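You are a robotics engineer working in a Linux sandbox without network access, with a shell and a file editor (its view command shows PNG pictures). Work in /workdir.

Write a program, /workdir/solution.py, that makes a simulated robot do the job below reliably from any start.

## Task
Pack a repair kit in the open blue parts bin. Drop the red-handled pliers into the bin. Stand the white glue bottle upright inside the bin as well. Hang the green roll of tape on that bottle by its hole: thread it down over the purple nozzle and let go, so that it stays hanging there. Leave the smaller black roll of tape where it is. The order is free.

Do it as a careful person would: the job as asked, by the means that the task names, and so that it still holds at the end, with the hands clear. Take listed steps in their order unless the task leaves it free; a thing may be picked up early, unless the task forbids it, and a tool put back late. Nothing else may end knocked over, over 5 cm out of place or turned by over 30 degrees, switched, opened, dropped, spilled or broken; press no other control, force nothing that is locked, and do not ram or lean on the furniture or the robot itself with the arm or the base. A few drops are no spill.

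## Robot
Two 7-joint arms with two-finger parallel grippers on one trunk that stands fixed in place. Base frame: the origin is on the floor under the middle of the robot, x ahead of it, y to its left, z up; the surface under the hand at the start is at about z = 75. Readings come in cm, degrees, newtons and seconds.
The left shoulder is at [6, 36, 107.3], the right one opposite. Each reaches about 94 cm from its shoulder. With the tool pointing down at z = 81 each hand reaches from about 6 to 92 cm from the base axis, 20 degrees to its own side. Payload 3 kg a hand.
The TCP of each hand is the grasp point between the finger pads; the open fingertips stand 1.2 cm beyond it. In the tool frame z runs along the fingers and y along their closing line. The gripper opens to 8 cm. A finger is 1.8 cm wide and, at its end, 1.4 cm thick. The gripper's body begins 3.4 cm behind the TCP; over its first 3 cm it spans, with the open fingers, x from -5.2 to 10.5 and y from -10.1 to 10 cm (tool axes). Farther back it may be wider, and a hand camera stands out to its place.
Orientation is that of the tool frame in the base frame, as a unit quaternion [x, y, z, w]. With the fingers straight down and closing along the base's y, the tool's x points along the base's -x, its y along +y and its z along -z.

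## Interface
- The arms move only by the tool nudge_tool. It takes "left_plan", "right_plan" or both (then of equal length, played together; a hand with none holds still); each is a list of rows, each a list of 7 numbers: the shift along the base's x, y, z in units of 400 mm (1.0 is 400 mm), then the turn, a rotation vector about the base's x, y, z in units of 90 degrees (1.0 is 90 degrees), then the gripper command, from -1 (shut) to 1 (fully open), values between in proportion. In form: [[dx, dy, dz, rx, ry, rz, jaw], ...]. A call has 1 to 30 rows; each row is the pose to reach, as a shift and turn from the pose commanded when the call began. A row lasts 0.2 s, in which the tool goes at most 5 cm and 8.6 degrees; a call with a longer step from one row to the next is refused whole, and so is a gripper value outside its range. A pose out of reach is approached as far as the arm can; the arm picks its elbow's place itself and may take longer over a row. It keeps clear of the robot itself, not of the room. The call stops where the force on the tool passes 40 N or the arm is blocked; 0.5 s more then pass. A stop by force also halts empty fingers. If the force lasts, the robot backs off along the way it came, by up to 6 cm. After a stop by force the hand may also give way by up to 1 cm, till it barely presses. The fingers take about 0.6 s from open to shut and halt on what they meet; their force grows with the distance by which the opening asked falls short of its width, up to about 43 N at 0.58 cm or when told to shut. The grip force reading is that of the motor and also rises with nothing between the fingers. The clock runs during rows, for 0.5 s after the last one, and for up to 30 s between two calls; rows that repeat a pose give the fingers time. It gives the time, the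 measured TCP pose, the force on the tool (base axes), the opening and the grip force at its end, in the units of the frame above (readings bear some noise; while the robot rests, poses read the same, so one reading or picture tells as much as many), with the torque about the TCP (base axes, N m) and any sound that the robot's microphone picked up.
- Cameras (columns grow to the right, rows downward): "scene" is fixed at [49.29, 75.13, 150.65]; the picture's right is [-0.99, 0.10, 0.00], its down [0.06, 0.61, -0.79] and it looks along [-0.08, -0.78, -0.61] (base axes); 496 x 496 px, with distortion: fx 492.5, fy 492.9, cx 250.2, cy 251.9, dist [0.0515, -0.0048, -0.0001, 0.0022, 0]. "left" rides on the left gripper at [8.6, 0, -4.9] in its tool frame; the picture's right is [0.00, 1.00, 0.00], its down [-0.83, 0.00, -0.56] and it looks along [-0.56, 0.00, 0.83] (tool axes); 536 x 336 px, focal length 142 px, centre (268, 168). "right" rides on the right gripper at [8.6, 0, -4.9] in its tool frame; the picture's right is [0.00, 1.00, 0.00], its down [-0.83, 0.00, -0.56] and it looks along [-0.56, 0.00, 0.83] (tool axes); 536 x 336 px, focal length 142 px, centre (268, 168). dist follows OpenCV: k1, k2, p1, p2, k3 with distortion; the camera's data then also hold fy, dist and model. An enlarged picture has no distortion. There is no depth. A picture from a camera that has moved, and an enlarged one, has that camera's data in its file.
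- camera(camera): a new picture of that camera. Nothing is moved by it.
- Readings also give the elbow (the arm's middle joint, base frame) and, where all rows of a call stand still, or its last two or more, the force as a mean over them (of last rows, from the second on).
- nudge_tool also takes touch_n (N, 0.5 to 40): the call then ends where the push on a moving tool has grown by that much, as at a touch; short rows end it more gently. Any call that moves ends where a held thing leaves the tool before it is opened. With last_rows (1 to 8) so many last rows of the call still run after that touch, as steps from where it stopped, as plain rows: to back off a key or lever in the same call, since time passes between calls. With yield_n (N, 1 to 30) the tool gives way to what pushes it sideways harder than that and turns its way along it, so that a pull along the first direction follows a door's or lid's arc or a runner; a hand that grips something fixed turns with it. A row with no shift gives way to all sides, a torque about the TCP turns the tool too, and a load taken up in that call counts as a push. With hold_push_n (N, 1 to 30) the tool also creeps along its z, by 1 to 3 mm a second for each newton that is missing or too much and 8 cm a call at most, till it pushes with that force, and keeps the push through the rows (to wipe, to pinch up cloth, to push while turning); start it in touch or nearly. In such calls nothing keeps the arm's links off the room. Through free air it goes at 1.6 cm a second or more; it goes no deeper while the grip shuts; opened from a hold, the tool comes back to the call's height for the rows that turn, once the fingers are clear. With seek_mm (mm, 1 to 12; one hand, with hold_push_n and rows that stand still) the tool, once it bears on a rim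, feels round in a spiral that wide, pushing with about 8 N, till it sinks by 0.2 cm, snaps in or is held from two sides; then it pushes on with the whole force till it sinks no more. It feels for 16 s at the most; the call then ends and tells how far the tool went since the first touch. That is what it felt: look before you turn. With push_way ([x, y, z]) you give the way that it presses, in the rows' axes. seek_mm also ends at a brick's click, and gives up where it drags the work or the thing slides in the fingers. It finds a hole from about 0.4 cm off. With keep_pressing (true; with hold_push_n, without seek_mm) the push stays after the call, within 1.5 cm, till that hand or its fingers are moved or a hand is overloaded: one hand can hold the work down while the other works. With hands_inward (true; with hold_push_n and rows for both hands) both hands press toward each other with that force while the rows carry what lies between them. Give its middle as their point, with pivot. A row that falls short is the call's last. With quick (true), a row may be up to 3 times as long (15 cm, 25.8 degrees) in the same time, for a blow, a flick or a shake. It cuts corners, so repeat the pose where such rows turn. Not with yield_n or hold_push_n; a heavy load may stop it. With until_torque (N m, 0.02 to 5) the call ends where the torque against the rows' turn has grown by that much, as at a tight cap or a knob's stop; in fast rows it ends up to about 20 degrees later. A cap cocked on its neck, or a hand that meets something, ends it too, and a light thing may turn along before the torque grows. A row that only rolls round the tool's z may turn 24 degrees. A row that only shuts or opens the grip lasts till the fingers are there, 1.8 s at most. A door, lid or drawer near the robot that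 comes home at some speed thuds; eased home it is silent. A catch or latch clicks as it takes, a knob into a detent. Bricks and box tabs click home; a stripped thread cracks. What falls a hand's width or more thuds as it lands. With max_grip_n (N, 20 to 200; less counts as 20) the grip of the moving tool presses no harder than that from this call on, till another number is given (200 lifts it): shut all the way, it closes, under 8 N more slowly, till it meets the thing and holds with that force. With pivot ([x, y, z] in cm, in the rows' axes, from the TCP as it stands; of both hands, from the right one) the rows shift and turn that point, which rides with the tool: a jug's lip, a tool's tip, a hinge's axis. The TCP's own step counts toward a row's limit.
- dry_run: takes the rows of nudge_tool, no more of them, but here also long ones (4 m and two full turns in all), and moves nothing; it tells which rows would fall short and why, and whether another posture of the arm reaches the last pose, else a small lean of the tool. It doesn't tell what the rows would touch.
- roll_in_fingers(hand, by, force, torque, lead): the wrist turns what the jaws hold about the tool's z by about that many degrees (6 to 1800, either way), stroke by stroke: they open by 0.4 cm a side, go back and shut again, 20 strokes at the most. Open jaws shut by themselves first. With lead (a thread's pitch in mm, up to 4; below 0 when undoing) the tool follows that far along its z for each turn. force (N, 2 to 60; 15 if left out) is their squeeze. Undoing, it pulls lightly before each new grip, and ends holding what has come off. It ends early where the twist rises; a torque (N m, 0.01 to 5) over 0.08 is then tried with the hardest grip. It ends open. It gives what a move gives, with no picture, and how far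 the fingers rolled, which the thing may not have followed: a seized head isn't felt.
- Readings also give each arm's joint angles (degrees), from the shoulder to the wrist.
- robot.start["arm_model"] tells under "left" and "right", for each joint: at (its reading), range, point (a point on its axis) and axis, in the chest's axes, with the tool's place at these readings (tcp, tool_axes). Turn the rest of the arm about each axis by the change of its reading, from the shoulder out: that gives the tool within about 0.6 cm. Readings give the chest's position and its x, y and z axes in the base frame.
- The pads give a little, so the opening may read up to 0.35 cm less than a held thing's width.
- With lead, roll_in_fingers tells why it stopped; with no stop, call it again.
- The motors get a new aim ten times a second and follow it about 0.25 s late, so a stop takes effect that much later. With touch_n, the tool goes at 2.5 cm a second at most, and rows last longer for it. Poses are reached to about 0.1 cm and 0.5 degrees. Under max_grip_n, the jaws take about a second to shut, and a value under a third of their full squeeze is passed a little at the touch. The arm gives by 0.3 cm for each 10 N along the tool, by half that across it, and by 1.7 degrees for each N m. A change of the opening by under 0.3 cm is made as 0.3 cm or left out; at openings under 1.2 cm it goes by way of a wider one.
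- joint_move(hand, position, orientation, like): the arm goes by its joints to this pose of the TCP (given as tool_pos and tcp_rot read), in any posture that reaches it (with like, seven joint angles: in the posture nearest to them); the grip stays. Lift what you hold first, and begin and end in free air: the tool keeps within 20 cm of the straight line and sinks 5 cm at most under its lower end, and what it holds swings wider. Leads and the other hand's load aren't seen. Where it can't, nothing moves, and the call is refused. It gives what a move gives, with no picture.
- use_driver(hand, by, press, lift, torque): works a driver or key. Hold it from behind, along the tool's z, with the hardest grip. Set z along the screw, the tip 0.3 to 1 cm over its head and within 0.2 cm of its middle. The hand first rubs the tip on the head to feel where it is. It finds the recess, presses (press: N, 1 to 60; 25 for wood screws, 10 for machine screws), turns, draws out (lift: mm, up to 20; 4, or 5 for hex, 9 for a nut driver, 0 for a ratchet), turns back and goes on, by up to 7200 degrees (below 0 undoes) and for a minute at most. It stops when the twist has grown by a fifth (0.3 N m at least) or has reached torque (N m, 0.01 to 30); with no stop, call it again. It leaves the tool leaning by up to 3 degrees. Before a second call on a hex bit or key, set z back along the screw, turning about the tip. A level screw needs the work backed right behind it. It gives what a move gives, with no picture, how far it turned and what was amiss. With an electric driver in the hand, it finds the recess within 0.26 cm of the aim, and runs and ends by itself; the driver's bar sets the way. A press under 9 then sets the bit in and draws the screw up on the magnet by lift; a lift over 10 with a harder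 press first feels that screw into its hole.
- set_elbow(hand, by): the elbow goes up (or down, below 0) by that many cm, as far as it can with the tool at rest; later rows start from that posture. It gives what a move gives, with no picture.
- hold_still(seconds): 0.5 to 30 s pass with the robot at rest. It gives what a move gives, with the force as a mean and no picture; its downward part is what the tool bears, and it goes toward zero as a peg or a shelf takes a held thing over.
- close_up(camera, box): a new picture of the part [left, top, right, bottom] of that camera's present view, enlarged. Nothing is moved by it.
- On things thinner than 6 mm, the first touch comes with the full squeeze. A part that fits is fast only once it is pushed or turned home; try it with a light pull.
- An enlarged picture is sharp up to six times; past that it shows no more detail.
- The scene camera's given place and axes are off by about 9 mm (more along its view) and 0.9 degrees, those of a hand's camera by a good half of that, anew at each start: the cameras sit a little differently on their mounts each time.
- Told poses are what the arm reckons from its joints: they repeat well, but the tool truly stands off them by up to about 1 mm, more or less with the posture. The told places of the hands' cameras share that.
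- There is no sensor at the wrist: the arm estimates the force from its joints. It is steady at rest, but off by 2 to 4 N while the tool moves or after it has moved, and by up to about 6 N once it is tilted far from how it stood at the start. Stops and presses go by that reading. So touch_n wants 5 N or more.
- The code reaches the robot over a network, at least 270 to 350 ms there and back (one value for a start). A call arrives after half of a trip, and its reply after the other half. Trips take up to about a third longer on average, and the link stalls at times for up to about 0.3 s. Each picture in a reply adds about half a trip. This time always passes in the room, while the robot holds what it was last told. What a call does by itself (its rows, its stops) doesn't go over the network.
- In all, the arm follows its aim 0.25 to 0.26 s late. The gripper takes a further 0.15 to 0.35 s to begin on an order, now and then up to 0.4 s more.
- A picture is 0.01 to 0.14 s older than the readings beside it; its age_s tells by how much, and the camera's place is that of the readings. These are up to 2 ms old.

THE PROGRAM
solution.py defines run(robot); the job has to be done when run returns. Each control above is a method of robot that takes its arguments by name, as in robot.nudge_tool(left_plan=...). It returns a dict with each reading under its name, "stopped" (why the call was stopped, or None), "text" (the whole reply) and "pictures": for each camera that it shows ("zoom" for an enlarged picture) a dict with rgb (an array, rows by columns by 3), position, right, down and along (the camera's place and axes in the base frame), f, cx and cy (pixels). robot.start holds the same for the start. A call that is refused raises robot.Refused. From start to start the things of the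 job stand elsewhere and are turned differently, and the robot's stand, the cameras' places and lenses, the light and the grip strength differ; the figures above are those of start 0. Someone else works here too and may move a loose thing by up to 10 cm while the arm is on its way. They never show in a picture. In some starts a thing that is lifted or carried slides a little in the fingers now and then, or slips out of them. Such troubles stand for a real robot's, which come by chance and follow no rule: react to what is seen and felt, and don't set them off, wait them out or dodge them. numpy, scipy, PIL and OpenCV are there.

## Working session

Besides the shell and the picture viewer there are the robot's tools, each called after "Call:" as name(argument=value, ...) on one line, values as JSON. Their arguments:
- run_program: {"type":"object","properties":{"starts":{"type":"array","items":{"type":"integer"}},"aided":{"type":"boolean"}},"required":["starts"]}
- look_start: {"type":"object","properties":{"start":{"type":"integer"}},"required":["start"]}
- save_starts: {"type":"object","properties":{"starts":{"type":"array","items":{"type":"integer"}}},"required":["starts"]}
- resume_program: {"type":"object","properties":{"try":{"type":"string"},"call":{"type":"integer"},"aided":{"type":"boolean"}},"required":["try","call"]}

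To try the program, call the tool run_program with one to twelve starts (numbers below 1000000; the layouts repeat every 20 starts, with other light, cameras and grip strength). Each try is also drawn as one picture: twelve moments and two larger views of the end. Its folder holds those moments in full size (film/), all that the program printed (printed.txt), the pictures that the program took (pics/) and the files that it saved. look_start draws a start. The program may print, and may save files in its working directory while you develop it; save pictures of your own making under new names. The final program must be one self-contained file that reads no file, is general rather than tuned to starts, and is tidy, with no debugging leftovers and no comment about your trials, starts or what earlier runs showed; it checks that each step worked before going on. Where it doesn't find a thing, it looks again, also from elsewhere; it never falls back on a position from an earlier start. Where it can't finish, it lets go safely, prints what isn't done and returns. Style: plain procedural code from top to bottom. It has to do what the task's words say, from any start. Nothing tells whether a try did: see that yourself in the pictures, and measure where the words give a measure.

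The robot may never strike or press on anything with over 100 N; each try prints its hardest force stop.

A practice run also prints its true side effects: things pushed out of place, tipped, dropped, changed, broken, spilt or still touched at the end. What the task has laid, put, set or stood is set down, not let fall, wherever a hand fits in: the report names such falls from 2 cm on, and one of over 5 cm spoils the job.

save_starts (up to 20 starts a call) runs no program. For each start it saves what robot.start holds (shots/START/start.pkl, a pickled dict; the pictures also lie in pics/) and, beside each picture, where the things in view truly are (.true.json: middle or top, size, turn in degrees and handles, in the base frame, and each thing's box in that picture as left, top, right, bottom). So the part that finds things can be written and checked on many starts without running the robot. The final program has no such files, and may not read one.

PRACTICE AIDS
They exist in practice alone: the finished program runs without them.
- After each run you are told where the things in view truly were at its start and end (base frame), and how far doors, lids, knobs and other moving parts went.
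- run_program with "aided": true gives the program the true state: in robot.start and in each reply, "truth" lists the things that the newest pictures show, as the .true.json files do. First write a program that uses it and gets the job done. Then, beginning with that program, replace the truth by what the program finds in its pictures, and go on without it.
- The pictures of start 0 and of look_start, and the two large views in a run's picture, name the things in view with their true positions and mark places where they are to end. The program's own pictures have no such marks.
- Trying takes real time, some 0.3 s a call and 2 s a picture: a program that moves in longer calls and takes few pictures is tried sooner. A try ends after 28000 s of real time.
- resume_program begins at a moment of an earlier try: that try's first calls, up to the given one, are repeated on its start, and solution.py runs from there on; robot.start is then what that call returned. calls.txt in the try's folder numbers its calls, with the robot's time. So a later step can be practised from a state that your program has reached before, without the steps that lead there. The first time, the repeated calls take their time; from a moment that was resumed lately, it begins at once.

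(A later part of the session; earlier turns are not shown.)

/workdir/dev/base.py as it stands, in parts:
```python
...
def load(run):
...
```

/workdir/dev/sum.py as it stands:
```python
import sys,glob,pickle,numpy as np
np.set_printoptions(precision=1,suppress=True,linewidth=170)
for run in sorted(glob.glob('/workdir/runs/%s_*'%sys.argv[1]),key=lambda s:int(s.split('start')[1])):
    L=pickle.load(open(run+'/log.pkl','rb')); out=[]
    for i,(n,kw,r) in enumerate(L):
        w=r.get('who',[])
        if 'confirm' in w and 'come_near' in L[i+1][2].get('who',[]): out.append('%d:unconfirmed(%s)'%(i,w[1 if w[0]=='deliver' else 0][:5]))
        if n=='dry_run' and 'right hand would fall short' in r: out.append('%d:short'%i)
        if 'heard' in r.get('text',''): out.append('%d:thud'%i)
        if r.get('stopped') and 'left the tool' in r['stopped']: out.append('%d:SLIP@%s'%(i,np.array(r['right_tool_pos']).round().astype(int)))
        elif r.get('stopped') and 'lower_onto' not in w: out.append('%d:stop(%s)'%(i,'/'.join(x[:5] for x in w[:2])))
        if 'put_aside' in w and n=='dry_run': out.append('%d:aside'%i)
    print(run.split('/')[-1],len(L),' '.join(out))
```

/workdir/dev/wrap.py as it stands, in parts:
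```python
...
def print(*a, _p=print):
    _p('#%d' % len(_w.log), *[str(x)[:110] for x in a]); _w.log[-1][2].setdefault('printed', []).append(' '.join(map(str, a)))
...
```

Call:
run_program(starts=[42,45,30,31,32,33,35,36,37,38,39,44], aided=true)

```text
start 42: the program ran to its end; ended at 212 s after 120 calls; force stops 0; side effects: none; picture: runs/015_start42/film.png
truly, at the start (base frame, cm): pliers middle [79.9, -26.6, 75.6], turned -90.0 degrees; parts bin top [40.4, 8.6, 75.4], turned 68.0 degrees; glue bottle middle [44.5, -20.4, 83.7], turned 161.0 degrees; insulating tape middle [30.8, -35.0, 75.9], turned -57.0 degrees; steering wheel middle [69.6, -27.5, 90.2], turned to -0.0 degrees (shut 0.0, open 35.0); transmitter middle [65.5, -28.1, 84.6], turned -121.0 degrees; parts bin middle [40.4, 8.6, 81.2], turned 68.0 degrees; insulating tape roll middle [40.5, -55.5, 77.1], turned -90.0 degrees; top amber parts case right latch middle [82.5, -60.3, 91.1], turned to -0.0 degrees (shut 0.0, open 90.0); fresh cell middle [60.0, -59.2, 75.9], turned -90.0 degrees; steering servo middle [60.3, -15.6, 75.7], turned -68.0 degrees; card flap middle [76.9, -48.3, 76.8], turned to -0.0 degrees (shut -15.0, open 120.0); fresh cell middle [60.0, -61.1, 75.9], turned -90.0 degrees; pliers handle middle [78.2, -30.0, 75.6], turned to -0.0 degrees (shut 0.0, open 19.0); cell tray middle [60.0, -62.0, 75.9], turned -90.0 degrees; servo lead middle [62.7, -13.4, 76.1]
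truly, at the end (base frame, cm): pliers middle [43.5, 9.6, 76.0], turned -104.0 degrees; parts bin top [40.4, 8.6, 75.4], turned 68.0 degrees; glue bottle middle [34.9, 8.5, 84.1], turned 152.0 degrees; insulating tape middle [34.9, 8.5, 88.4], turned -139.0 degrees; parts bin middle [40.4, 8.6, 81.2], turned 68.0 degrees; pliers handle middle [41.1, 6.7, 76.0], turned to -0.0 degrees (shut 0.0, open 19.0); green label pack middle [58.5, 18.0, 75.8], turned -90.0 degrees; gold label pack middle [64.0, 18.0, 75.8], turned -90.0 degrees; receiver middle [59.1, -11.7, 75.7], turned -78.0 degrees; throttle lead middle [64.7, -10.5, 77.5]; green pack lead middle [58.5, 27.5, 75.3]; speed controller middle [67.5, -5.4, 75.6], turned -93.0 degrees; servo lead middle [62.7, -13.4, 76.1]; steering servo middle [60.3, -15.6, 75.7], turned -68.0 degrees; red motor wire middle [69.1, -6.0, 76.5]; switch lead middle [67.2, -9.4, 75.5]
truly, parts that move: steering wheel turns from 0 (shut) to 35 (open) degrees: -0 at the start, -0 to -0 on the way, -0 at the end; top amber parts case right latch turns from 0 (shut) to 90 (open) degrees: -0 at the start, -0 to -0 on the way, -0 at the end; card flap turns from -15 (shut) to 120 (open) degrees: -0 at the start, -0 to -0 on the way, -0 at the end; pliers handle turns from 0 (shut) to 19 (open) degrees: -0 at the start, -0 to -0 on the way, -0 at the end; throttle trigger turns from 0 (shut) to 22 (open) degrees: 0 at the start, 0 to 0 on the way, 0 at the end; middle amber parts case right latch turns from 0 (shut) to 90 (open) degrees: -0 at the start, -0 to -0 on the way, -0 at the end; top amber parts case lid turns from 0 (shut) to 115 (open) degrees: -0 at the start, -0 to -0 on the way, -0 at the end; bottom amber parts case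 right latch turns from 0 (shut) to 90 (open) degrees: -0 at the start, -0 to -0 on the way, -0 at the end

start 45: the program ran to its end; ended at 216 s after 120 calls; force stops 0; side effects: none; picture: runs/015_start45/film.png
truly, at the start (base frame, cm): pliers middle [74.9, -26.6, 75.6], turned -90.0 degrees; parts bin top [38.7, 19.9, 75.4], turned -89.0 degrees; glue bottle middle [47.1, -30.3, 83.7], turned -109.0 degrees; insulating tape middle [47.1, -41.3, 75.9], turned 52.0 degrees; brake knob middle [56.6, -32.6, 90.9], turned to -0.0 degrees (shut -120.0, open 120.0); steering rate knob middle [57.8, -30.7, 91.9], turned to -0.0 degrees (shut -120.0, open 120.0); throttle rate knob middle [59.4, -31.7, 91.9], turned to -0.0 degrees (shut -120.0, open 120.0); steering trim knob middle [58.9, -28.8, 92.9], turned to -0.0 degrees (shut -120.0, open 120.0); throttle trim knob middle [60.6, -29.7, 92.9], turned to -0.0 degrees (shut -120.0, open 120.0); steering wheel middle [64.6, -27.5, 90.2], turned to -0.0 degrees (shut 0.0, open 35.0); transmitter middle [60.5, -28.0, 84.6], turned -121.0 degrees; throttle trigger middle [61.9, -25.6, 87.1], turned to 0.0 degrees (shut 0.0, open 22.0); gold label pack middle [59.0, 18.0, 75.8], turned -90.0 degrees; green label pack middle [53.5, 18.0, 75.8], turned -90.0 degrees; 34 mm spur gear middle [92.0, 10.2, 97.7], turned -89.0 degrees; shock absorber middle [91.8, 5.0, 98.0], turned -2.0 degrees
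truly, at the end (base frame, cm): pliers middle [36.4, 17.6, 76.0], turned 107.0 degrees; parts bin top [38.7, 19.9, 75.4], turned -89.0 degrees; glue bottle middle [43.2, 22.5, 84.1], turned -9.0 degrees; insulating tape middle [43.3, 22.6, 88.4], turned 3.0 degrees; parts bin middle [38.7, 19.9, 81.2], turned -89.0 degrees; green label pack middle [53.5, 18.0, 75.8], turned -90.0 degrees; gold label pack middle [59.0, 18.0, 75.8], turned -90.0 degrees; green pack lead middle [53.4, 27.5, 75.3]; pliers handle middle [37.1, 21.3, 76.0], turned to -0.0 degrees (shut 0.0, open 19.0); gold pack lead middle [58.9, 27.5, 75.3]; green pack plug middle [53.8, 33.0, 75.3], turned 4.0 degrees; load test key middle [70.7, 22.5, 77.8], slid to -0.0 (shut 0.0, open 0.2); pack checker middle [73.0, 22.5, 76.5], turned -90.0 degrees; charger start key middle [71.9, 37.3, 80.0], slid to -0.0 (shut 0.0, open 0.2); charge current dial middle [71.9, 41.8, 80.6], turned to -0.0 degrees (shut -60.0, open 60.0); speed controller middle [62.5, -5.4, 75.6], turned -93.0 degrees
truly, parts that move: brake knob turns from -120 (shut) to 120 (open) degrees: -0 at the start, -0 to -0 on the way, -0 at the end; steering rate knob turns from -120 (shut) to 120 (open) degrees: -0 at the start, -0 to -0 on the way, -0 at the end; throttle rate knob turns from -120 (shut) to 120 (open) degrees: -0 at the start, -0 to -0 on the way, -0 at the end; steering trim knob turns from -120 (shut) to 120 (open) degrees: -0 at the start, -0 to -0 on the way, -0 at the end; throttle trim knob turns from -120 (shut) to 120 (open) degrees: -0 at the start, -0 to -0 on the way, -0 at the end; steering wheel turns from 0 (shut) to 35 (open) degrees: -0 at the start, -0 to -0 on the way, -0 at the end; throttle trigger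 turns from 0 (shut) to 22 (open) degrees: 0 at the start, 0 to 0 on the way, 0 at the end; top amber parts case right latch turns from 0 (shut) to 90 (open) degrees: -0 at the start, -0 to -0 on the way, -0 at the end

start 30: the program ran to its end; ended at 305 s after 185 calls; force stops 0; side effects: none; picture: runs/015_start30/film.png
truly, at the start (base frame, cm): pliers middle [74.9, -31.6, 75.6], turned -90.0 degrees; glue bottle middle [31.3, -25.6, 83.7], turned 70.0 degrees; insulating tape middle [45.4, -29.6, 75.9], turned 51.0 degrees; brake knob middle [56.6, -37.6, 90.9], turned to -0.0 degrees (shut -120.0, open 120.0); steering rate knob middle [57.8, -35.7, 91.9], turned to -0.0 degrees (shut -120.0, open 120.0); throttle rate knob middle [59.4, -36.7, 91.9], turned to -0.0 degrees (shut -120.0, open 120.0); steering trim knob middle [58.9, -33.8, 92.9], turned to -0.0 degrees (shut -120.0, open 120.0); throttle trim knob middle [60.6, -34.7, 92.9], turned to -0.0 degrees (shut -120.0, open 120.0); steering wheel middle [64.6, -32.5, 90.2], turned to -0.0 degrees (shut 0.0, open 35.0); shock absorber middle [92.4, -2.1, 98.0], turned 1.0 degrees; transmitter middle [60.5, -33.0, 84.6], turned -121.0 degrees; insulating tape roll middle [32.0, -44.0, 77.1], turned -90.0 degrees; 34 mm spur gear middle [92.0, 5.2, 97.7], turned -89.0 degrees; shock absorber middle [92.9, -11.9, 98.0], turned -2.0 degrees; throttle lead middle [59.7, -15.5, 77.5]; red motor wire middle [64.1, -10.9, 76.5]
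truly, at the end (base frame, cm): pliers middle [39.9, 6.9, 76.0], turned -80.0 degrees; parts bin top [37.6, 4.9, 75.4], turned -97.0 degrees; glue bottle middle [31.8, 3.1, 84.1], turned 150.0 degrees; insulating tape middle [31.8, 3.2, 88.4], turned 85.0 degrees; parts bin middle [37.6, 4.9, 81.2], turned -97.0 degrees; pliers handle middle [38.8, 3.3, 76.0], turned to -0.0 degrees (shut 0.0, open 19.0); green label pack middle [53.5, 13.0, 75.8], turned -90.0 degrees; green pack lead middle [53.4, 22.5, 75.3]; gold label pack middle [59.0, 13.0, 75.8], turned -90.0 degrees; gold pack lead middle [58.9, 22.5, 75.3]
truly, parts that move: brake knob turns from -120 (shut) to 120 (open) degrees: -0 at the start, -0 to -0 on the way, -0 at the end; steering rate knob turns from -120 (shut) to 120 (open) degrees: -0 at the start, -0 to -0 on the way, -0 at the end; throttle rate knob turns from -120 (shut) to 120 (open) degrees: -0 at the start, -0 to -0 on the way, -0 at the end; steering trim knob turns from -120 (shut) to 120 (open) degrees: -0 at the start, -0 to -0 on the way, -0 at the end; throttle trim knob turns from -120 (shut) to 120 (open) degrees: -0 at the start, -0 to -0 on the way, -0 at the end; steering wheel turns from 0 (shut) to 35 (open) degrees: -0 at the start, -0 to -0 on the way, -0 at the end; load test key slides from 0 (shut) to 2 (open) mm: -0 at the start, -0 to -0 on the way, -0 at the end; throttle trigger turns from 0 (shut) to 22 (open) degrees: 0 at the start, 0 to 0 on the way, 0 at the end
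#36 Setback: the pliers slipped in the fingers
#120 Setback: the tape slipped in the fingers
#159 Setback: the tape caught on the cap

start 31: the program ran to its end; ended at 215 s after 121 calls; force stops 0; side effects: none; picture: runs/015_start31/film.png
truly, at the start (base frame, cm): pliers middle [79.9, -26.6, 75.6], turned -90.0 degrees; parts bin top [42.9, 30.1, 75.4], turned 171.0 degrees; glue bottle middle [50.7, -1.2, 83.7], turned -141.0 degrees; insulating tape middle [40.4, -23.0, 75.9], turned -81.0 degrees; steering wheel middle [69.6, -27.5, 90.2], turned to -0.0 degrees (shut 0.0, open 35.0); throttle trigger middle [66.9, -25.7, 87.1], turned to 0.0 degrees (shut 0.0, open 22.0); transmitter middle [65.5, -28.1, 84.6], turned -121.0 degrees; green label pack middle [58.5, 18.0, 75.8], turned -90.0 degrees; parts bin middle [42.9, 30.1, 81.2], turned 171.0 degrees; green pack lead middle [58.5, 27.5, 75.3]; gold label pack middle [64.0, 18.0, 75.8], turned -90.0 degrees; gold pack lead middle [64.0, 27.5, 75.3]; green pack plug middle [58.8, 33.0, 75.3], turned 4.0 degrees; gold pack plug middle [64.3, 33.0, 75.3], turned 4.0 degrees; throttle lead middle [64.7, -10.5, 77.5]; shock absorber middle [98.0, -25.1, 98.0], turned 4.0 degrees
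truly, at the end (base frame, cm): pliers middle [41.7, 33.7, 76.0], turned -4.0 degrees; parts bin top [42.9, 30.1, 75.4], turned 171.0 degrees; glue bottle middle [43.0, 24.5, 84.1], turned -131.0 degrees; insulating tape middle [43.0, 24.6, 88.4], turned 70.0 degrees; parts bin middle [42.9, 30.1, 81.2], turned 171.0 degrees; pliers handle middle [44.9, 31.8, 76.0], turned to -0.0 degrees (shut 0.0, open 19.0); green label pack middle [58.5, 18.0, 75.8], turned -90.0 degrees; green pack lead middle [58.5, 27.5, 75.3]; green pack plug middle [58.8, 33.0, 75.3], turned 4.0 degrees; gold label pack middle [64.0, 18.0, 75.8], turned -90.0 degrees; gold pack lead middle [64.0, 27.5, 75.3]; gold pack plug middle [64.3, 33.0, 75.3], turned 4.0 degrees
truly, parts that move: steering wheel turns from 0 (shut) to 35 (open) degrees: -0 at the start, -0 to -0 on the way, -0 at the end; throttle trigger turns from 0 (shut) to 22 (open) degrees: 0 at the start, 0 to 0 on the way, 0 at the end; top amber parts case right latch turns from 0 (shut) to 90 (open) degrees: -0 at the start, -0 to -0 on the way, -0 at the end; card flap turns from -15 (shut) to 120 (open) degrees: -0 at the start, -0 to -0 on the way, -0 at the end; middle amber parts case right latch turns from 0 (shut) to 90 (open) degrees: -0 at the start, -0 to -0 on the way, -0 at the end; top amber parts case lid turns from 0 (shut) to 115 (open) degrees: -0 at the start, -0 to -0 on the way, -0 at the end; bottom amber parts case right latch turns from 0 (shut) to 90 (open) degrees: -0 at the start, -0 to -0 on the way, -0 at the end; upper clear parts case left latch turns from 0 (shut) to 90 (open) degrees: -0 at the start, -0 to -0 on the way, -0 at the end

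start 32: the program ran to its end; ended at 198 s after 120 calls; force stops 0; side effects: none; picture: runs/015_start32/film.png
truly, at the start (base frame, cm): pliers middle [79.9, -26.6, 75.6], turned -90.0 degrees; parts bin top [37.2, 12.7, 75.4], turned 159.0 degrees; glue bottle middle [51.4, -10.2, 83.7], turned -87.0 degrees; insulating tape middle [43.7, -20.4, 75.9], turned 71.0 degrees; steering trim knob middle [63.9, -28.8, 92.9], turned to -0.0 degrees (shut -120.0, open 120.0); brake knob middle [61.6, -32.6, 90.9], turned to -0.0 degrees (shut -120.0, open 120.0); steering wheel middle [69.6, -27.5, 90.2], turned to -0.0 degrees (shut 0.0, open 35.0); throttle trigger middle [66.9, -25.7, 87.1], turned to 0.0 degrees (shut 0.0, open 22.0); transmitter middle [65.5, -28.1, 84.6], turned -121.0 degrees; green label pack middle [58.5, 18.0, 75.8], turned -90.0 degrees; gold label pack middle [64.0, 18.0, 75.8], turned -90.0 degrees; green pack lead middle [58.5, 27.5, 75.3]; gold pack lead middle [64.0, 27.5, 75.3]; load test key middle [75.7, 22.5, 77.8], slid to -0.0 (shut 0.0, open 0.2); green pack plug middle [58.8, 33.0, 75.3], turned 4.0 degrees; gold pack plug middle [64.3, 33.0, 75.3], turned 4.0 degrees
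truly, at the end (base frame, cm): pliers middle [36.1, 15.8, 76.0], turned -5.0 degrees; parts bin top [37.2, 12.7, 75.4], turned 159.0 degrees; glue bottle middle [37.5, 6.8, 84.1], turned -136.0 degrees; insulating tape middle [37.4, 6.8, 88.4], turned 53.0 degrees; parts bin middle [37.2, 12.7, 81.2], turned 159.0 degrees; pliers handle middle [39.3, 13.8, 76.0], turned to -0.0 degrees (shut 0.0, open 19.0); green label pack middle [58.5, 18.0, 75.8], turned -90.0 degrees; gold label pack middle [64.0, 18.0, 75.8], turned -90.0 degrees; green pack lead middle [58.5, 27.5, 75.3]; receiver middle [59.1, -11.7, 75.7], turned -78.0 degrees; throttle lead middle [64.7, -10.5, 77.5]; speed controller middle [67.5, -5.4, 75.6], turned -93.0 degrees; gold pack lead middle [64.0, 27.5, 75.3]; servo lead middle [62.7, -13.4, 76.1]; steering servo middle [60.3, -15.6, 75.7], turned -68.0 degrees; steering trim knob middle [63.9, -28.8, 92.9], turned to -0.0 degrees (shut -120.0, open 120.0)
truly, parts that move: steering trim knob turns from -120 (shut) to 120 (open) degrees: -0 at the start, -0 to -0 on the way, -0 at the end; brake knob turns from -120 (shut) to 120 (open) degrees: -0 at the start, -0 to -0 on the way, -0 at the end; steering wheel turns from 0 (shut) to 35 (open) degrees: -0 at the start, -0 to -0 on the way, -0 at the end; throttle trigger turns from 0 (shut) to 22 (open) degrees: 0 at the start, 0 to 0 on the way, 0 at the end; load test key slides from 0 (shut) to 2 (open) mm: -0 at the start, -0 to -0 on the way, -0 at the end; top amber parts case right latch turns from 0 (shut) to 90 (open) degrees: -0 at the start, -0 to -0 on the way, -0 at the end; card flap turns from -15 (shut) to 120 (open) degrees: -0 at the start, -0 to -0 on the way, -0 at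 the end; middle amber parts case right latch turns from 0 (shut) to 90 (open) degrees: -0 at the start, -0 to -0 on the way, -0 at the end

start 33: the program ran to its end; ended at 248 s after 142 calls; force stops 0; side effects: none; picture: runs/015_start33/film.png
truly, at the start (base frame, cm): pliers middle [84.9, -21.6, 75.6], turned -90.0 degrees; parts bin top [44.1, 11.8, 75.4], turned 113.0 degrees; glue bottle middle [34.9, -22.3, 83.7], turned 50.0 degrees; insulating tape middle [48.6, -23.9, 75.9], turned 116.0 degrees; steering wheel middle [74.6, -22.5, 90.2], turned to -0.0 degrees (shut 0.0, open 35.0); parts bin middle [44.1, 11.8, 81.2], turned 113.0 degrees; transmitter middle [70.5, -23.0, 84.6], turned -121.0 degrees; throttle trigger middle [71.9, -20.6, 87.1], turned to 0.0 degrees (shut 0.0, open 22.0); green label pack middle [63.5, 23.0, 75.8], turned -90.0 degrees; insulating tape roll middle [45.5, -42.8, 77.1], turned -90.0 degrees; gold label pack middle [69.0, 23.0, 75.8], turned -90.0 degrees; green pack lead middle [63.4, 32.5, 75.3]; bind loop middle [67.6, -6.2, 78.3]; bind plug middle [65.8, -6.3, 76.7], turned -78.0 degrees; throttle lead middle [69.7, -5.5, 77.5]; gold pack lead middle [68.9, 32.5, 75.3]
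truly, at the end (base frame, cm): pliers middle [45.2, 14.8, 76.0], turned -62.0 degrees; parts bin top [44.1, 11.8, 75.4], turned 113.0 degrees; glue bottle middle [39.5, 8.4, 84.1], turned 3.0 degrees; insulating tape middle [39.5, 8.5, 88.4], turned 66.0 degrees; parts bin middle [44.1, 11.8, 81.2], turned 113.0 degrees; pliers handle middle [45.2, 11.0, 76.0], turned to -0.0 degrees (shut 0.0, open 19.0); bind loop middle [67.6, -6.2, 78.3]; bind plug middle [65.8, -6.3, 76.7], turned -78.0 degrees; receiver middle [64.1, -6.7, 75.7], turned -78.0 degrees; green label pack middle [63.5, 23.0, 75.8], turned -90.0 degrees; throttle lead middle [69.7, -5.5, 77.5]; steering servo middle [65.3, -10.5, 75.7], turned -68.0 degrees; servo lead middle [67.7, -8.4, 76.1]; speed controller middle [72.5, -0.4, 75.6], turned -93.0 degrees; red motor wire middle [74.1, -0.9, 76.5]; switch box middle [70.8, -6.9, 75.4], turned -74.0 degrees
truly, parts that move: steering wheel turns from 0 (shut) to 35 (open) degrees: -0 at the start, -0 to -0 on the way, -0 at the end; throttle trigger turns from 0 (shut) to 22 (open) degrees: 0 at the start, 0 to 0 on the way, 0 at the end; top amber parts case right latch turns from 0 (shut) to 90 (open) degrees: -0 at the start, -0 to -0 on the way, -0 at the end; card flap turns from -15 (shut) to 120 (open) degrees: -0 at the start, -0 to -0 on the way, -0 at the end; middle amber parts case right latch turns from 0 (shut) to 90 (open) degrees: -0 at the start, -0 to -0 on the way, -0 at the end; pliers handle turns from 0 (shut) to 19 (open) degrees: -0 at the start, -0 to -0 on the way, -0 at the end; upper clear parts case left latch turns from 0 (shut) to 90 (open) degrees: -0 at the start, -0 to -0 on the way, -0 at the end; lower clear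 parts case left latch turns from 0 (shut) to 90 (open) degrees: -0 at the start, -0 to -0 on the way, -0 at the end
#33 Setback: the fingers met something beside the pliers

start 35: the program ran to its end; ended at 207 s after 120 calls; force stops 0; side effects: none; picture: runs/015_start35/film.png
truly, at the start (base frame, cm): pliers middle [84.9, -31.6, 75.6], turned -90.0 degrees; parts bin top [47.0, 8.4, 75.4], turned -41.0 degrees; glue bottle middle [51.4, -40.5, 83.7], turned 120.0 degrees; insulating tape middle [36.4, -42.1, 75.9], turned -139.0 degrees; insulating tape roll middle [45.5, -55.6, 77.1], turned -90.0 degrees; parts bin middle [47.0, 8.4, 81.2], turned -41.0 degrees; throttle lead middle [69.7, -15.5, 77.5]; steering wheel middle [74.6, -32.5, 90.2], turned to -0.0 degrees (shut 0.0, open 35.0)
truly, at the end (base frame, cm): pliers middle [47.9, 10.7, 76.0], turned -44.0 degrees; parts bin top [47.0, 8.4, 75.4], turned -41.0 degrees; glue bottle middle [45.2, 2.8, 84.1], turned 70.0 degrees; insulating tape middle [45.2, 2.8, 88.4], turned -179.0 degrees; parts bin middle [47.0, 8.4, 81.2], turned -41.0 degrees; pliers handle middle [49.1, 7.2, 76.0], turned to -0.0 degrees (shut 0.0, open 19.0); green label pack middle [63.5, 13.0, 75.8], turned -90.0 degrees; gold label pack middle [69.0, 13.0, 75.8], turned -90.0 degrees; receiver middle [64.1, -16.7, 75.7], turned -78.0 degrees; throttle lead middle [69.7, -15.5, 77.5]; speed controller middle [72.5, -10.4, 75.6], turned -93.0 degrees; red motor wire middle [74.1, -11.0, 76.5]; servo lead middle [67.7, -18.4, 76.1]; steering servo middle [65.3, -20.6, 75.7], turned -68.0 degrees; controller power lead middle [74.5, -12.0, 76.2]; green pack lead middle [63.5, 22.5, 75.3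]
truly, parts that move: steering wheel turns from 0 (shut) to 35 (open) degrees: -0 at the start, -0 to -0 on the way, -0 at the end; throttle trigger turns from 0 (shut) to 22 (open) degrees: 0 at the start, 0 to 0 on the way, 0 at the end; card flap turns from -15 (shut) to 120 (open) degrees: -0 at the start, -0 to -0 on the way, -0 at the end; top amber parts case right latch turns from 0 (shut) to 90 (open) degrees: -0 at the start, -0 to -0 on the way, -0 at the end; middle amber parts case right latch turns from 0 (shut) to 90 (open) degrees: -0 at the start, -0 to -0 on the way, -0 at the end; pliers handle turns from 0 (shut) to 19 (open) degrees: -0 at the start, -0 to -0 on the way, -0 at the end; steering trim knob turns from -120 (shut) to 120 (open) degrees: -0 at the start, -0 to -0 on the way, -0 at the end; throttle trim knob turns from -120 (shut) to 120 (open) degrees: -0 at the start, -0 to -0 on the way, -0 at the end

start 36: the program ran to its end; ended at 206 s after 121 calls; force stops 0; side effects: none; picture: runs/015_start36/film.png
truly, at the start (base frame, cm): pliers middle [84.9, -31.6, 75.6], turned -90.0 degrees; parts bin top [46.2, 4.5, 75.4], turned -166.0 degrees; glue bottle middle [42.2, -21.3, 83.7], turned -62.0 degrees; insulating tape middle [45.2, -32.2, 75.9], turned 83.0 degrees; steering rate knob middle [67.8, -35.7, 91.9], turned to -0.0 degrees (shut -120.0, open 120.0); steering trim knob middle [68.9, -33.8, 92.9], turned to -0.0 degrees (shut -120.0, open 120.0); brake knob middle [66.6, -37.6, 90.9], turned to -0.0 degrees (shut -120.0, open 120.0); throttle rate knob middle [69.4, -36.7, 91.9], turned to -0.0 degrees (shut -120.0, open 120.0); throttle trim knob middle [70.6, -34.7, 92.9],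 turned to -0.0 degrees (shut -120.0, open 120.0); steering wheel middle [74.6, -32.5, 90.2], turned to -0.0 degrees (shut 0.0, open 35.0); transmitter middle [70.5, -33.0, 84.6], turned -121.0 degrees; parts bin middle [46.2, 4.5, 81.2], turned -166.0 degrees; green label pack middle [63.5, 13.0, 75.8], turned -90.0 degrees; gold label pack middle [69.0, 13.0, 75.8], turned -90.0 degrees; green pack lead middle [63.4, 22.5, 75.3]; insulating tape roll middle [34.8, -44.0, 77.1], turned -90.0 degrees
truly, at the end (base frame, cm): pliers middle [43.7, 7.8, 76.0], turned -1.0 degrees; parts bin top [46.2, 4.5, 75.4], turned -165.0 degrees; glue bottle middle [47.8, -0.5, 84.1], turned -143.0 degrees; insulating tape middle [47.8, -0.4, 88.4], turned 32.0 degrees; parts bin middle [46.2, 4.5, 81.2], turned -165.0 degrees; pliers handle middle [47.1, 6.1, 76.0], turned to -0.0 degrees (shut 0.0, open 19.0); throttle lead middle [69.7, -15.5, 77.5]; receiver middle [64.1, -16.7, 75.7], turned -78.0 degrees; servo lead middle [67.7, -18.4, 76.1]; green label pack middle [63.5, 13.0, 75.8], turned -90.0 degrees; steering trim knob middle [68.9, -33.8, 92.9], turned to -0.0 degrees (shut -120.0, open 120.0); speed controller middle [72.5, -10.4, 75.6], turned -93.0 degrees; steering servo middle [65.3, -20.5, 75.7], turned -68.0 degrees; red motor wire middle [74.1, -10.9, 76.5]; controller power lead middle [74.5, -12.0, 76.2]; switch box middle [70.8, -16.9, 75.4], turned -74.0 degrees
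truly, parts that move: steering rate knob turns from -120 (shut) to 120 (open) degrees: -0 at the start, -0 to -0 on the way, -0 at the end; steering trim knob turns from -120 (shut) to 120 (open) degrees: -0 at the start, -0 to -0 on the way, -0 at the end; brake knob turns from -120 (shut) to 120 (open) degrees: -0 at the start, -0 to -0 on the way, -0 at the end; throttle rate knob turns from -120 (shut) to 120 (open) degrees: -0 at the start, -0 to -0 on the way, -0 at the end; throttle trim knob turns from -120 (shut) to 120 (open) degrees: -0 at the start, -0 to -0 on the way, -0 at the end; steering wheel turns from 0 (shut) to 35 (open) degrees: -0 at the start, -0 to -0 on the way, -0 at the end; throttle trigger turns from 0 (shut) to 22 (open) degrees: 0 at the start, 0 to 0 on the way, 0 at the end; top amber parts case right latch turns from 0 (shut) to 90 (open) degrees: -0 at the start, -0 to -0 on the way, -0 at the end

start 37: the program ran to its end; ended at 259 s after 167 calls; force stops 0; side effects: none; picture: runs/015_start37/film.png
truly, at the start (base frame, cm): pliers middle [79.9, -21.6, 75.6], turned -90.0 degrees; parts bin top [44.6, -3.0, 75.4], turned 165.0 degrees; glue bottle middle [49.0, -26.0, 83.7], turned -76.0 degrees; insulating tape middle [33.2, -36.7, 75.9], turned -3.0 degrees; parts bin middle [44.6, -3.0, 81.2], turned 165.0 degrees; insulating tape roll middle [40.5, -45.4, 77.1], turned -90.0 degrees; bind loop middle [62.6, -6.2, 78.3]; bind plug middle [60.8, -6.3, 76.7], turned -78.0 degrees; receiver middle [59.1, -6.7, 75.7], turned -78.0 degrees; throttle lead middle [64.7, -5.5, 77.5]; steering servo middle [60.3, -10.5, 75.7], turned -68.0 degrees; servo lead middle [62.7, -8.4, 76.1]; green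 label pack middle [58.5, 23.0, 75.8], turned -90.0 degrees; steering wheel middle [69.6, -22.5, 90.2], turned to -0.0 degrees (shut 0.0, open 35.0); speed controller middle [67.5, -0.4, 75.6], turned -93.0 degrees; transmitter middle [65.5, -23.0, 84.6], turned -121.0 degrees
truly, at the end (base frame, cm): pliers middle [43.7, 0.3, 76.0], turned -11.0 degrees; parts bin top [44.6, -3.0, 75.4], turned 165.0 degrees; glue bottle middle [45.2, -8.3, 84.1], turned -132.0 degrees; insulating tape middle [45.2, -8.3, 88.4], turned -50.0 degrees; steering wheel middle [69.6, -22.5, 90.2], turned to -0.0 degrees (shut 0.0, open 35.0); transmitter middle [65.5, -23.0, 84.6], turned -121.0 degrees; parts bin middle [44.6, -3.0, 81.2], turned 165.0 degrees; bind loop middle [62.6, -6.2, 78.3]; bind plug middle [60.8, -6.3, 76.7], turned -78.0 degrees; steering servo middle [60.3, -10.5, 75.7], turned -68.0 degrees; pliers handle middle [46.7, -2.0, 76.0], turned to -0.0 degrees (shut 0.0, open 19.0); receiver middle [59.1, -6.7, 75.7], turned -78.0 degrees; throttle lead middle [64.7, -5.5, 77.5]; servo lead middle [62.7, -8.4, 76.1]; switch box middle [65.8, -6.9, 75.4], turned -74.0 degrees; spare bind loop middle [66.9, -9.3, 75.1]
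truly, parts that move: steering wheel turns from 0 (shut) to 35 (open) degrees: -0 at the start, -0 to -0 on the way, -0 at the end; top amber parts case right latch turns from 0 (shut) to 90 (open) degrees: -0 at the start, -0 to -0 on the way, -0 at the end; middle amber parts case right latch turns from 0 (shut) to 90 (open) degrees: -0 at the start, -0 to -0 on the way, -0 at the end; top amber parts case lid turns from 0 (shut) to 115 (open) degrees: -0 at the start, -0 to -0 on the way, -0 at the end; upper clear parts case left latch turns from 0 (shut) to 90 (open) degrees: -0 at the start, -0 to -0 on the way, -0 at the end; pliers handle turns from 0 (shut) to 19 (open) degrees: -0 at the start, -0 to -0 on the way, -0 at the end; lower clear parts case left latch turns from 0 (shut) to 90 (open) degrees: -0 at the start, -0 to -0 on the way, -0 at the end; right cabinet top row last drawer slides from 0 (shut) to 105 (open) mm: 0 at the start, 0 to 0 on the way, 0 at the end
#62 Setback: the bottle slipped in the fingers
#82 Setback: the bottle slipped in the fingers

start 38: the program ran to its end; ended at 212 s after 121 calls; force stops 0; side effects: none; picture: runs/015_start38/film.png
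truly, at the start (base frame, cm): pliers middle [84.9, -21.6, 75.6], turned -90.0 degrees; parts bin top [50.6, 1.7, 75.4], turned -170.0 degrees; glue bottle middle [38.2, -18.1, 83.7], turned -5.0 degrees; insulating tape middle [38.9, -26.5, 75.9], turned -18.0 degrees; brake knob middle [66.6, -27.6, 90.9], turned to -0.0 degrees (shut -120.0, open 120.0); insulating tape roll middle [45.5, -45.0, 77.1], turned -90.0 degrees; steering rate knob middle [67.8, -25.7, 91.9], turned to -0.0 degrees (shut -120.0, open 120.0); throttle rate knob middle [69.4, -26.7, 91.9], turned to -0.0 degrees (shut -120.0, open 120.0); steering trim knob middle [68.9, -23.8, 92.9], turned to -0.0 degrees (shut -120.0, open 120.0); throttle trim knob middle [70.6, -24.7, 92.9], turned to -0.0 degrees (shut -120.0, open 120.0); parts bin middle [50.6, 1.7, 81.2], turned -170.0 degrees; steering wheel middle [74.6, -22.5, 90.2], turned to -0.0 degrees (shut 0.0, open 35.0); bind loop middle [67.6, -6.2, 78.3]; throttle lead middle [69.7, -5.5, 77.5]; transmitter middle [70.5, -23.0, 84.6], turned -121.0 degrees; red motor wire middle [74.1, -0.9, 76.5]
truly, at the end (base frame, cm): pliers middle [47.7, 4.2, 76.0], turned 9.0 degrees; parts bin top [50.6, 1.7, 75.4], turned -170.0 degrees; glue bottle middle [52.5, -4.0, 84.1], turned 16.0 degrees; insulating tape middle [52.6, -4.0, 88.4], turned -80.0 degrees; steering trim knob middle [68.9, -23.8, 92.9], turned to -0.0 degrees (shut -120.0, open 120.0); throttle trim knob middle [70.6, -24.7, 92.9], turned to -0.0 degrees (shut -120.0, open 120.0); steering rate knob middle [67.8, -25.7, 91.9], turned to -0.0 degrees (shut -120.0, open 120.0); throttle rate knob middle [69.4, -26.7, 91.9], turned to -0.0 degrees (shut -120.0,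 open 120.0); brake knob middle [66.6, -27.6, 90.9], turned to -0.0 degrees (shut -120.0, open 120.0); steering wheel middle [74.6, -22.5, 90.2], turned to -0.0 degrees (shut 0.0, open 35.0); transmitter middle [70.5, -23.0, 84.6], turned -121.0 degrees; bind loop middle [67.6, -6.2, 78.3]; parts bin middle [50.6, 1.7, 81.2], turned -170.0 degrees; throttle lead middle [69.7, -5.5, 77.5]; receiver middle [64.1, -6.7, 75.7], turned -78.0 degrees; steering servo middle [65.3, -10.5, 75.7], turned -68.0 degrees
truly, parts that move: brake knob turns from -120 (shut) to 120 (open) degrees: -0 at the start, -0 to -0 on the way, -0 at the end; steering rate knob turns from -120 (shut) to 120 (open) degrees: -0 at the start, -0 to -0 on the way, -0 at the end; throttle rate knob turns from -120 (shut) to 120 (open) degrees: -0 at the start, -0 to -0 on the way, -0 at the end; steering trim knob turns from -120 (shut) to 120 (open) degrees: -0 at the start, -0 to -0 on the way, -0 at the end; throttle trim knob turns from -120 (shut) to 120 (open) degrees: -0 at the start, -0 to -0 on the way, -0 at the end; steering wheel turns from 0 (shut) to 35 (open) degrees: -0 at the start, -0 to -0 on the way, -0 at the end; top amber parts case right latch turns from 0 (shut) to 90 (open) degrees: -0 at the start, -0 to -0 on the way, -0 at the end; middle amber parts case right latch turns from 0 (shut) to 90 (open) degrees: -0 at the start, -0 to -0 on the way, -0 at the end

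start 39: the program ran to its end; ended at 267 s after 165 calls; force stops 0; side effects: none; picture: runs/015_start39/film.png
truly, at the start (base frame, cm): pliers middle [84.9, -31.6, 75.6], turned -90.0 degrees; parts bin top [48.0, 8.5, 75.4], turned 11.0 degrees; glue bottle middle [35.8, -11.0, 83.7], turned -81.0 degrees; insulating tape middle [46.4, -26.0, 75.9], turned 87.0 degrees; insulating tape roll middle [45.5, -33.1, 77.1], turned -90.0 degrees; steering wheel middle [74.6, -32.5, 90.2], turned to -0.0 degrees (shut 0.0, open 35.0); transmitter middle [70.5, -33.0, 84.6], turned -121.0 degrees; throttle trigger middle [71.9, -30.6, 87.1], turned to 0.0 degrees (shut 0.0, open 22.0); green label pack middle [63.5, 13.0, 75.8], turned -90.0 degrees; gold label pack middle [69.0, 13.0, 75.8], turned -90.0 degrees; parts bin middle [48.0, 8.5, 81.2], turned 11.0 degrees; micro servo middle [102.1, 10.9, 97.9], turned -91.0 degrees; 34 mm spur gear middle [102.0, 5.2, 97.7], turned -89.0 degrees; load test key middle [80.7, 17.5, 77.8], slid to -0.0 (shut 0.0, open 0.2); green pack lead middle [63.4, 22.5, 75.3]; gold pack lead middle [68.9, 22.5, 75.3]
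truly, at the end (base frame, cm): pliers middle [45.7, 10.5, 76.0], turned 12.0 degrees; parts bin top [48.0, 8.5, 75.4], turned 11.0 degrees; glue bottle middle [50.3, 3.3, 84.1], turned -119.0 degrees; insulating tape middle [50.3, 3.3, 88.4], turned -53.0 degrees; parts bin middle [48.0, 8.5, 81.2], turned 11.0 degrees; pliers handle middle [49.3, 9.6, 76.0], turned to -0.0 degrees (shut 0.0, open 19.0); green label pack middle [63.5, 13.0, 75.8], turned -90.0 degrees; gold label pack middle [69.0, 13.0, 75.8], turned -90.0 degrees; green pack lead middle [63.4, 22.5, 75.3]; gold pack lead middle [68.9, 22.5, 75.3]; throttle lead middle [69.7, -15.5, 77.5]; speed controller middle [72.5, -10.4, 75.6], turned -93.0 degrees; red motor wire middle [74.1, -10.9, 76.5]; receiver middle [64.1, -16.7, 75.7], turned -78.0 degrees; green pack plug middle [63.8, 28.0, 75.3], turned 4.0 degrees; controller power lead middle [74.5, -12.0, 76.2]
truly, parts that move: steering wheel turns from 0 (shut) to 35 (open) degrees: -0 at the start, -0 to -0 on the way, -0 at the end; throttle trigger turns from 0 (shut) to 22 (open) degrees: 0 at the start, 0 to 0 on the way, 0 at the end; load test key slides from 0 (shut) to 2 (open) mm: -0 at the start, -0 to -0 on the way, -0 at the end; card flap turns from -15 (shut) to 120 (open) degrees: -0 at the start, -0 to -0 on the way, -0 at the end; top amber parts case right latch turns from 0 (shut) to 90 (open) degrees: -0 at the start, -0 to -0 on the way, -0 at the end; middle amber parts case right latch turns from 0 (shut) to 90 (open) degrees: -0 at the start, -0 to -0 on the way, -0 at the end; pliers handle turns from 0 (shut) to 19 (open) degrees: -0 at the start, -0 to -0 on the way, -0 at the end; steering trim knob turns from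 -120 (shut) to 120 (open) degrees: -0 at the start, -0 to -0 on the way, -0 at the end
#99 Setback: the tape slipped in the fingers
#138 Setback: the tape caught on the cap

start 44: the program ran to its end; ended at 208 s after 121 calls; force stops 0; side effects: none; picture: runs/015_start44/film.png
truly, at the start (base frame, cm): pliers middle [79.9, -21.6, 75.6], turned -90.0 degrees; parts bin top [41.4, 21.1, 75.4], turned 48.0 degrees; glue bottle middle [43.9, -3.4, 83.7], turned 9.0 degrees; insulating tape middle [32.0, -13.8, 75.9], turned -148.0 degrees; steering rate knob middle [62.7, -25.7, 91.9], turned to -0.0 degrees (shut -120.0, open 120.0); brake knob middle [61.6, -27.6, 90.9], turned to -0.0 degrees (shut -120.0, open 120.0); steering wheel middle [69.6, -22.5, 90.2], turned to -0.0 degrees (shut 0.0, open 35.0); throttle trigger middle [66.9, -20.7, 87.1], turned to 0.0 degrees (shut 0.0, open 22.0); transmitter middle [65.5, -23.1, 84.6], turned -121.0 degrees; micro servo middle [97.1, 20.9, 97.9], turned -91.0 degrees; shock absorber middle [96.5, 27.8, 98.0], turned 5.0 degrees; 34 mm spur gear middle [97.0, 15.2, 97.7], turned -89.0 degrees; shock absorber middle [96.6, 21.9, 93.7], turned 0.0 degrees; left cabinet top row second drawer middle [100.7, 21.0, 98.5], slid to 0.0 (shut 0.0, open 10.5); bind loop middle [62.6, -6.2, 78.3]; micro servo middle [97.2, 14.9, 93.7], turned -86.0 degrees
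truly, at the end (base frame, cm): pliers middle [38.3, 21.5, 76.0], turned 64.0 degrees; parts bin top [41.4, 21.1, 75.4], turned 48.0 degrees; glue bottle middle [47.1, 20.1, 84.1], turned -41.0 degrees; insulating tape middle [47.1, 20.1, 88.4], turned 21.0 degrees; parts bin middle [41.4, 21.1, 81.2], turned 48.0 degrees; pliers handle middle [41.3, 23.8, 76.0], turned to -0.0 degrees (shut 0.0, open 19.0); green label pack middle [58.5, 23.0, 75.8], turned -90.0 degrees; gold label pack middle [64.0, 23.0, 75.8], turned -90.0 degrees; green pack lead middle [58.5, 32.5, 75.3]; green pack plug middle [58.8, 38.0, 75.3], turned 4.0 degrees; gold pack lead middle [64.0, 32.5, 75.3]; bind loop middle [62.6, -6.2, 78.3]; bind plug middle [60.8, -6.4, 76.7], turned -78.0 degrees; receiver middle [59.1, -6.7, 75.7], turned -78.0 degrees; throttle lead middle [64.7, -5.5, 77.5]; speed controller middle [67.5, -0.4, 75.6], turned -93.0 degrees
truly, parts that move: steering rate knob turns from -120 (shut) to 120 (open) degrees: -0 at the start, -0 to -0 on the way, -0 at the end; brake knob turns from -120 (shut) to 120 (open) degrees: -0 at the start, -0 to -0 on the way, -0 at the end; steering wheel turns from 0 (shut) to 35 (open) degrees: -0 at the start, -0 to -0 on the way, -0 at the end; throttle trigger turns from 0 (shut) to 22 (open) degrees: 0 at the start, 0 to 0 on the way, 0 at the end; left cabinet top row second drawer slides from 0 (shut) to 105 (open) mm: 0 at the start, 0 to 0 on the way, 0 at the end; top amber parts case right latch turns from 0 (shut) to 90 (open) degrees: -0 at the start, -0 to -0 on the way, -0 at the end; middle amber parts case right latch turns from 0 (shut) to 90 (open) degrees: -0 at the start, -0 to -0 on the way, -0 at the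 end; top amber parts case lid turns from 0 (shut) to 115 (open) degrees: -0 at the start, -0 to -0 on the way, -0 at the end
```

```bash
cd /workdir && python3 dev/sum.py 015; python3 dev/sh.py 015_start30 144 168 | cut -c1-210;  python3 dev/sh.py 015_start39 123 147 | cut -c1-210; python3 - <<'E'
import pickle
for run,i in (('014_start24',133),('015_start30',157),('015_start39',136)):
    L=pickle.load(open(f'runs/{run}/log.pkl','rb'))
    for j in range(i-2,i+2):
        r=L[j][2]; print(run,j,r.get('right_force'),r.get('stopped'),[(t['name'],t['centre'],t['tilt']) for t in r.get('truth') or [] if t['name'] in('glue bottle','insulating tape') and 'centre' in t])
E
```

```text
015_start30 186 34:thud 34:SLIP@[ 72 -33 100] 118:thud 118:SLIP@[42 -5 93] 157:stop(deliv/hang_)
015_start31 122 
015_start32 121 
015_start33 143 32:stop(pick_/go)
015_start35 121 
015_start36 122 
015_start37 168 60:thud 60:SLIP@[ 48 -21 103] 80:SLIP@[ 48 -23  95] 83:aside
015_start38 122 
015_start39 166 97:thud 97:SLIP@[50 -9 92] 136:stop(deliv/hang_)
015_start42 121 
015_start44 122 
015_start45 121 
144 nud pick_u/come_n/travel  t243 [ 40.9 -15.2 105. ] [103 -24   0] w8.00 Fz1
145 nud pick_u/come_n/go  t246 [41.3 -7.8 80.2] [104 -24   0] w8.00 Fz2
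147 nud pick_u/go  t248 [41.4 -7.9 80.2] [104 -24   0] w8.00 Fz2 tape=[40.95, -6.25, 75.95]t0
148 nud pick_u/go  t251 [41.  -6.3 76.5] [104 -24   0] w8.00 Fz3
149 nud pick_u/set_ja  t253 [41.  -6.3 76.5] [104 -24   0] w6.12 Fz4
150 nud pick_u/back_o/go  t256 [41.2 -9.7 86.8] [104 -24   0] w6.12 Fz1 held=[0.23, 0.04, 0.56]
151 dry delive/hang_t/come_n  T:tape[41.2 -9.6 86.3] y79 t0
152 nud delive/hang_t/come_n  t259 [40.3  5.9 95.9] [104 -24   0] w6.12 Fz1
153 clo delive/hang_t/come_n  T:tape[40.3  6.  95.3] y79 t0
154 clo delive/hang_t/measur  bottle=[31.65, 3.12, 89.3]t0
155 nud delive/hang_t/come_o  t263 [31.6  3.2 97. ] [104 -24   0] w6.12 Fz2 held=[0.29, -0.03, 0.52]
156 nud delive/hang_t/go  t265 [31.6  3.2 92.5] [104 -25   0] w6.12 Fz1
157 nud delive/hang_t/go  t267 [31.6  3.2 91.9] [104 -25   0] w6.12 Fz2 STOP ose now lies on the row's line, as far along as the tool got
158 clo delive/hang_t/measur  T:tape[31.6  3.3 91.3] y79 t1 PRINT ['Setback: the tape caught on the cap']
159 nud delive/back_o/go  t270 [31.6  3.1 97. ] [103 -25   0] w6.12 Fz0 held=[0.22, -0.06, 0.54]
160 dry delive/hang_t/come_n  T:tape[31.5  3.2 96.5] y79 t1
161 nud delive/hang_t/come_n  t273 [40.1  6.  95.8] [104 -25   0] w6.06 Fz1
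162 clo delive/hang_t/come_n  T:tape[40.1  6.1 95.2] y83 t1
163 clo delive/hang_t/measur  bottle=[31.66, 3.1, 89.3]t0
164 nud delive/hang_t/come_o  t276 [31.6  3.1 97. ] [103 -25   0] w6.06 Fz4 held=[0.21, 0.04, 0.58]
165 nud delive/hang_t/go  t279 [31.7  3.1 92.5] [104 -24   0] w6.06 Fz2
166 nud delive/hang_t/go  t282 [31.7  3.1 89.8] [104 -24   0] w6.00 Fz2
167 nud delive/hang_t/releas  t284 [31.8  3.1 89.8] [104 -24   0] w8.00 Fz2 tape=[31.68, 3.1, 89.19]t0
168 nud delive/hang_t/releas  t286 [ 31.6   3.  105.1] [103 -25   0] w8.00 Fz1
123 nud pick_u/come_n/travel  t200 [ 50.8 -11.1 105. ] [120 -12   0] w7.99 Fz-0
124 nud pick_u/come_n/go  t203 [ 51.1 -11.8  80.4] [120 -12   0] w7.99 Fz-1
126 nud pick_u/go  t205 [ 51.2 -11.8  80.5] [119 -12   0] w7.99 Fz-1 tape=[50.8, -11.09, 75.95]t0
127 nud pick_u/go  t207 [ 50.9 -11.1  76.5] [120 -12   0] w7.99 Fz0
128 nud pick_u/set_ja  t210 [ 50.9 -11.1  76.5] [120 -12   0] w6.04 Fz0
129 nud pick_u/back_o/go  t212 [ 51.  -11.8  82.1] [120 -13   0] w6.04 Fz-2 held=[0.06, 0.06, 0.58]
130 dry delive/hang_t/come_n  T:tape[ 51.  -11.7  81.5] y49 t1
131 nud delive/hang_t/come_n  t216 [50.9 -5.6 95.8] [-171  -11    0] w6.04 Fz-1
132 clo delive/hang_t/come_n  T:tape[50.8 -5.6 95.3] y118 t0
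133 clo delive/hang_t/measur  bottle=[50.19, 3.4, 89.3]t0
134 nud delive/hang_t/come_o  t219 [50.4  3.3 98. ] [-168  -11   -9] w6.04 Fz-0 held=[0.04, 0.05, 1.06]
135 nud delive/hang_t/go  t222 [50.3  3.3 92.5] [-169  -11   -9] w6.04 Fz-1
136 nud delive/hang_t/go  t225 [50.4  3.4 90.9] [-169  -10   -9] w5.97 Fz-1 STOP ose now lies on the row's line, as far along as the tool got
137 clo delive/hang_t/measur  T:tape[50.3  3.4 90.3] y116 t9 PRINT ['Setback: the tape caught on the cap']
138 nud delive/back_o/go  t227 [50.3  3.2 98. ] [-169  -11   -9] w5.97 Fz-2 held=[-0.01, 0.09, 0.67]
139 dry delive/hang_t/come_n  T:tape[50.2  3.4 97.4] y116 t9
140 nud delive/hang_t/come_n  t232 [54.9  2.8 97. ] [102 -12  -5] w5.97 Fz-2
141 nud delive/hang_t/come_n  t236 [59.   2.3 95.8] [ 19 -13  -1] w5.97 Fz-2
142 clo delive/hang_t/come_n  T:tape[59.   2.3 95.3] y-55 t1
143 clo delive/hang_t/measur  bottle=[50.28, 3.34, 89.3]t0
144 nud delive/hang_t/come_o  t239 [50.1  3.4 97. ] [ 19 -12  -1] w5.97 Fz-1 held=[0.09, 0.02, 0.58]
145 nud delive/hang_t/go  t242 [50.3  3.3 92.4] [ 19 -12  -1] w5.97 Fz-1
146 nud delive/hang_t/go  t245 [50.3  3.4 89.9] [ 19 -12  -1] w5.97 Fz-2
147 nud delive/hang_t/releas  t247 [50.3  3.4 89.9] [ 19 -12  -1] w7.99 Fz-2 tape=[50.3, 3.38, 89.32]t0
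014_start24 131 [-0.6, 0.0, -1.7] None [('glue bottle', [38.3, 25.7, 84.1], 0), ('insulating tape', [38.5, 25.9, 96.3], 1)]
014_start24 132 [-0.7, -1.0, 0.2] None [('glue bottle', [38.3, 25.7, 84.1], 0), ('insulating tape', [38.5, 26.1, 91.9], 1)]
014_start24 133 [-0.2, -0.4, 0.0] stopped in row 5 (right hand): the force on the tool changed by as much as was asked; the commanded pose now lies on the row's line, as far along as the tool got [('glue bottle', [38.3, 25.7, 84.1], 0), ('insulating tape', [38.6, 26.1, 91.3], 0)]
014_start24 134 None None [('glue bottle', [38.3, 25.7, 84.1], 0), ('insulating tape', [38.6, 26.1, 91.3], 0)]
015_start30 155 [-0.1, -2.3, 1.6] None [('glue bottle', [31.8, 3.1, 84.1], 0), ('insulating tape', [31.6, 3.3, 96.4], 1)]
015_start30 156 [-1.1, 1.3, 1.4] None [('glue bottle', [31.8, 3.1, 84.1], 0), ('insulating tape', [31.6, 3.4, 91.9], 1)]
015_start30 157 [-0.3, -1.2, 1.5] stopped in row 4 (right hand): the force on the tool changed by as much as was asked; the commanded pose now lies on the row's line, as far along as the tool got [('glue bottle', [31.8, 3.1, 84.1], 0), ('insulating tape', [31.6, 3.3, 91.3], 1)]
015_start30 158 None None [('glue bottle', [31.8, 3.1, 84.2], 0), ('insulating tape', [31.6, 3.3, 91.3], 1)]
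015_start39 134 [0.0, -1.2, -0.5] None [('glue bottle', [50.3, 3.3, 84.1], 0), ('insulating tape', [50.3, 3.4, 97.4], 9)]
015_start39 135 [-1.7, -0.2, -0.7] None [('glue bottle', [50.3, 3.3, 84.1], 0), ('insulating tape', [50.2, 3.4, 91.9], 9)]
015_start39 136 [-1.7, -0.8, -0.9] stopped in row 7 (right hand): the force on the tool changed by as much as was asked; the commanded pose now lies on the row's line, as far along as the tool got [('glue bottle', [50.3, 3.3, 84.1], 0), ('insulating tape', [50.3, 3.4, 90.3], 9)]
015_start39 137 None None [('glue bottle', [50.3, 3.3, 84.1], 0), ('insulating tape', [50.3, 3.4, 90.3], 9)]
```

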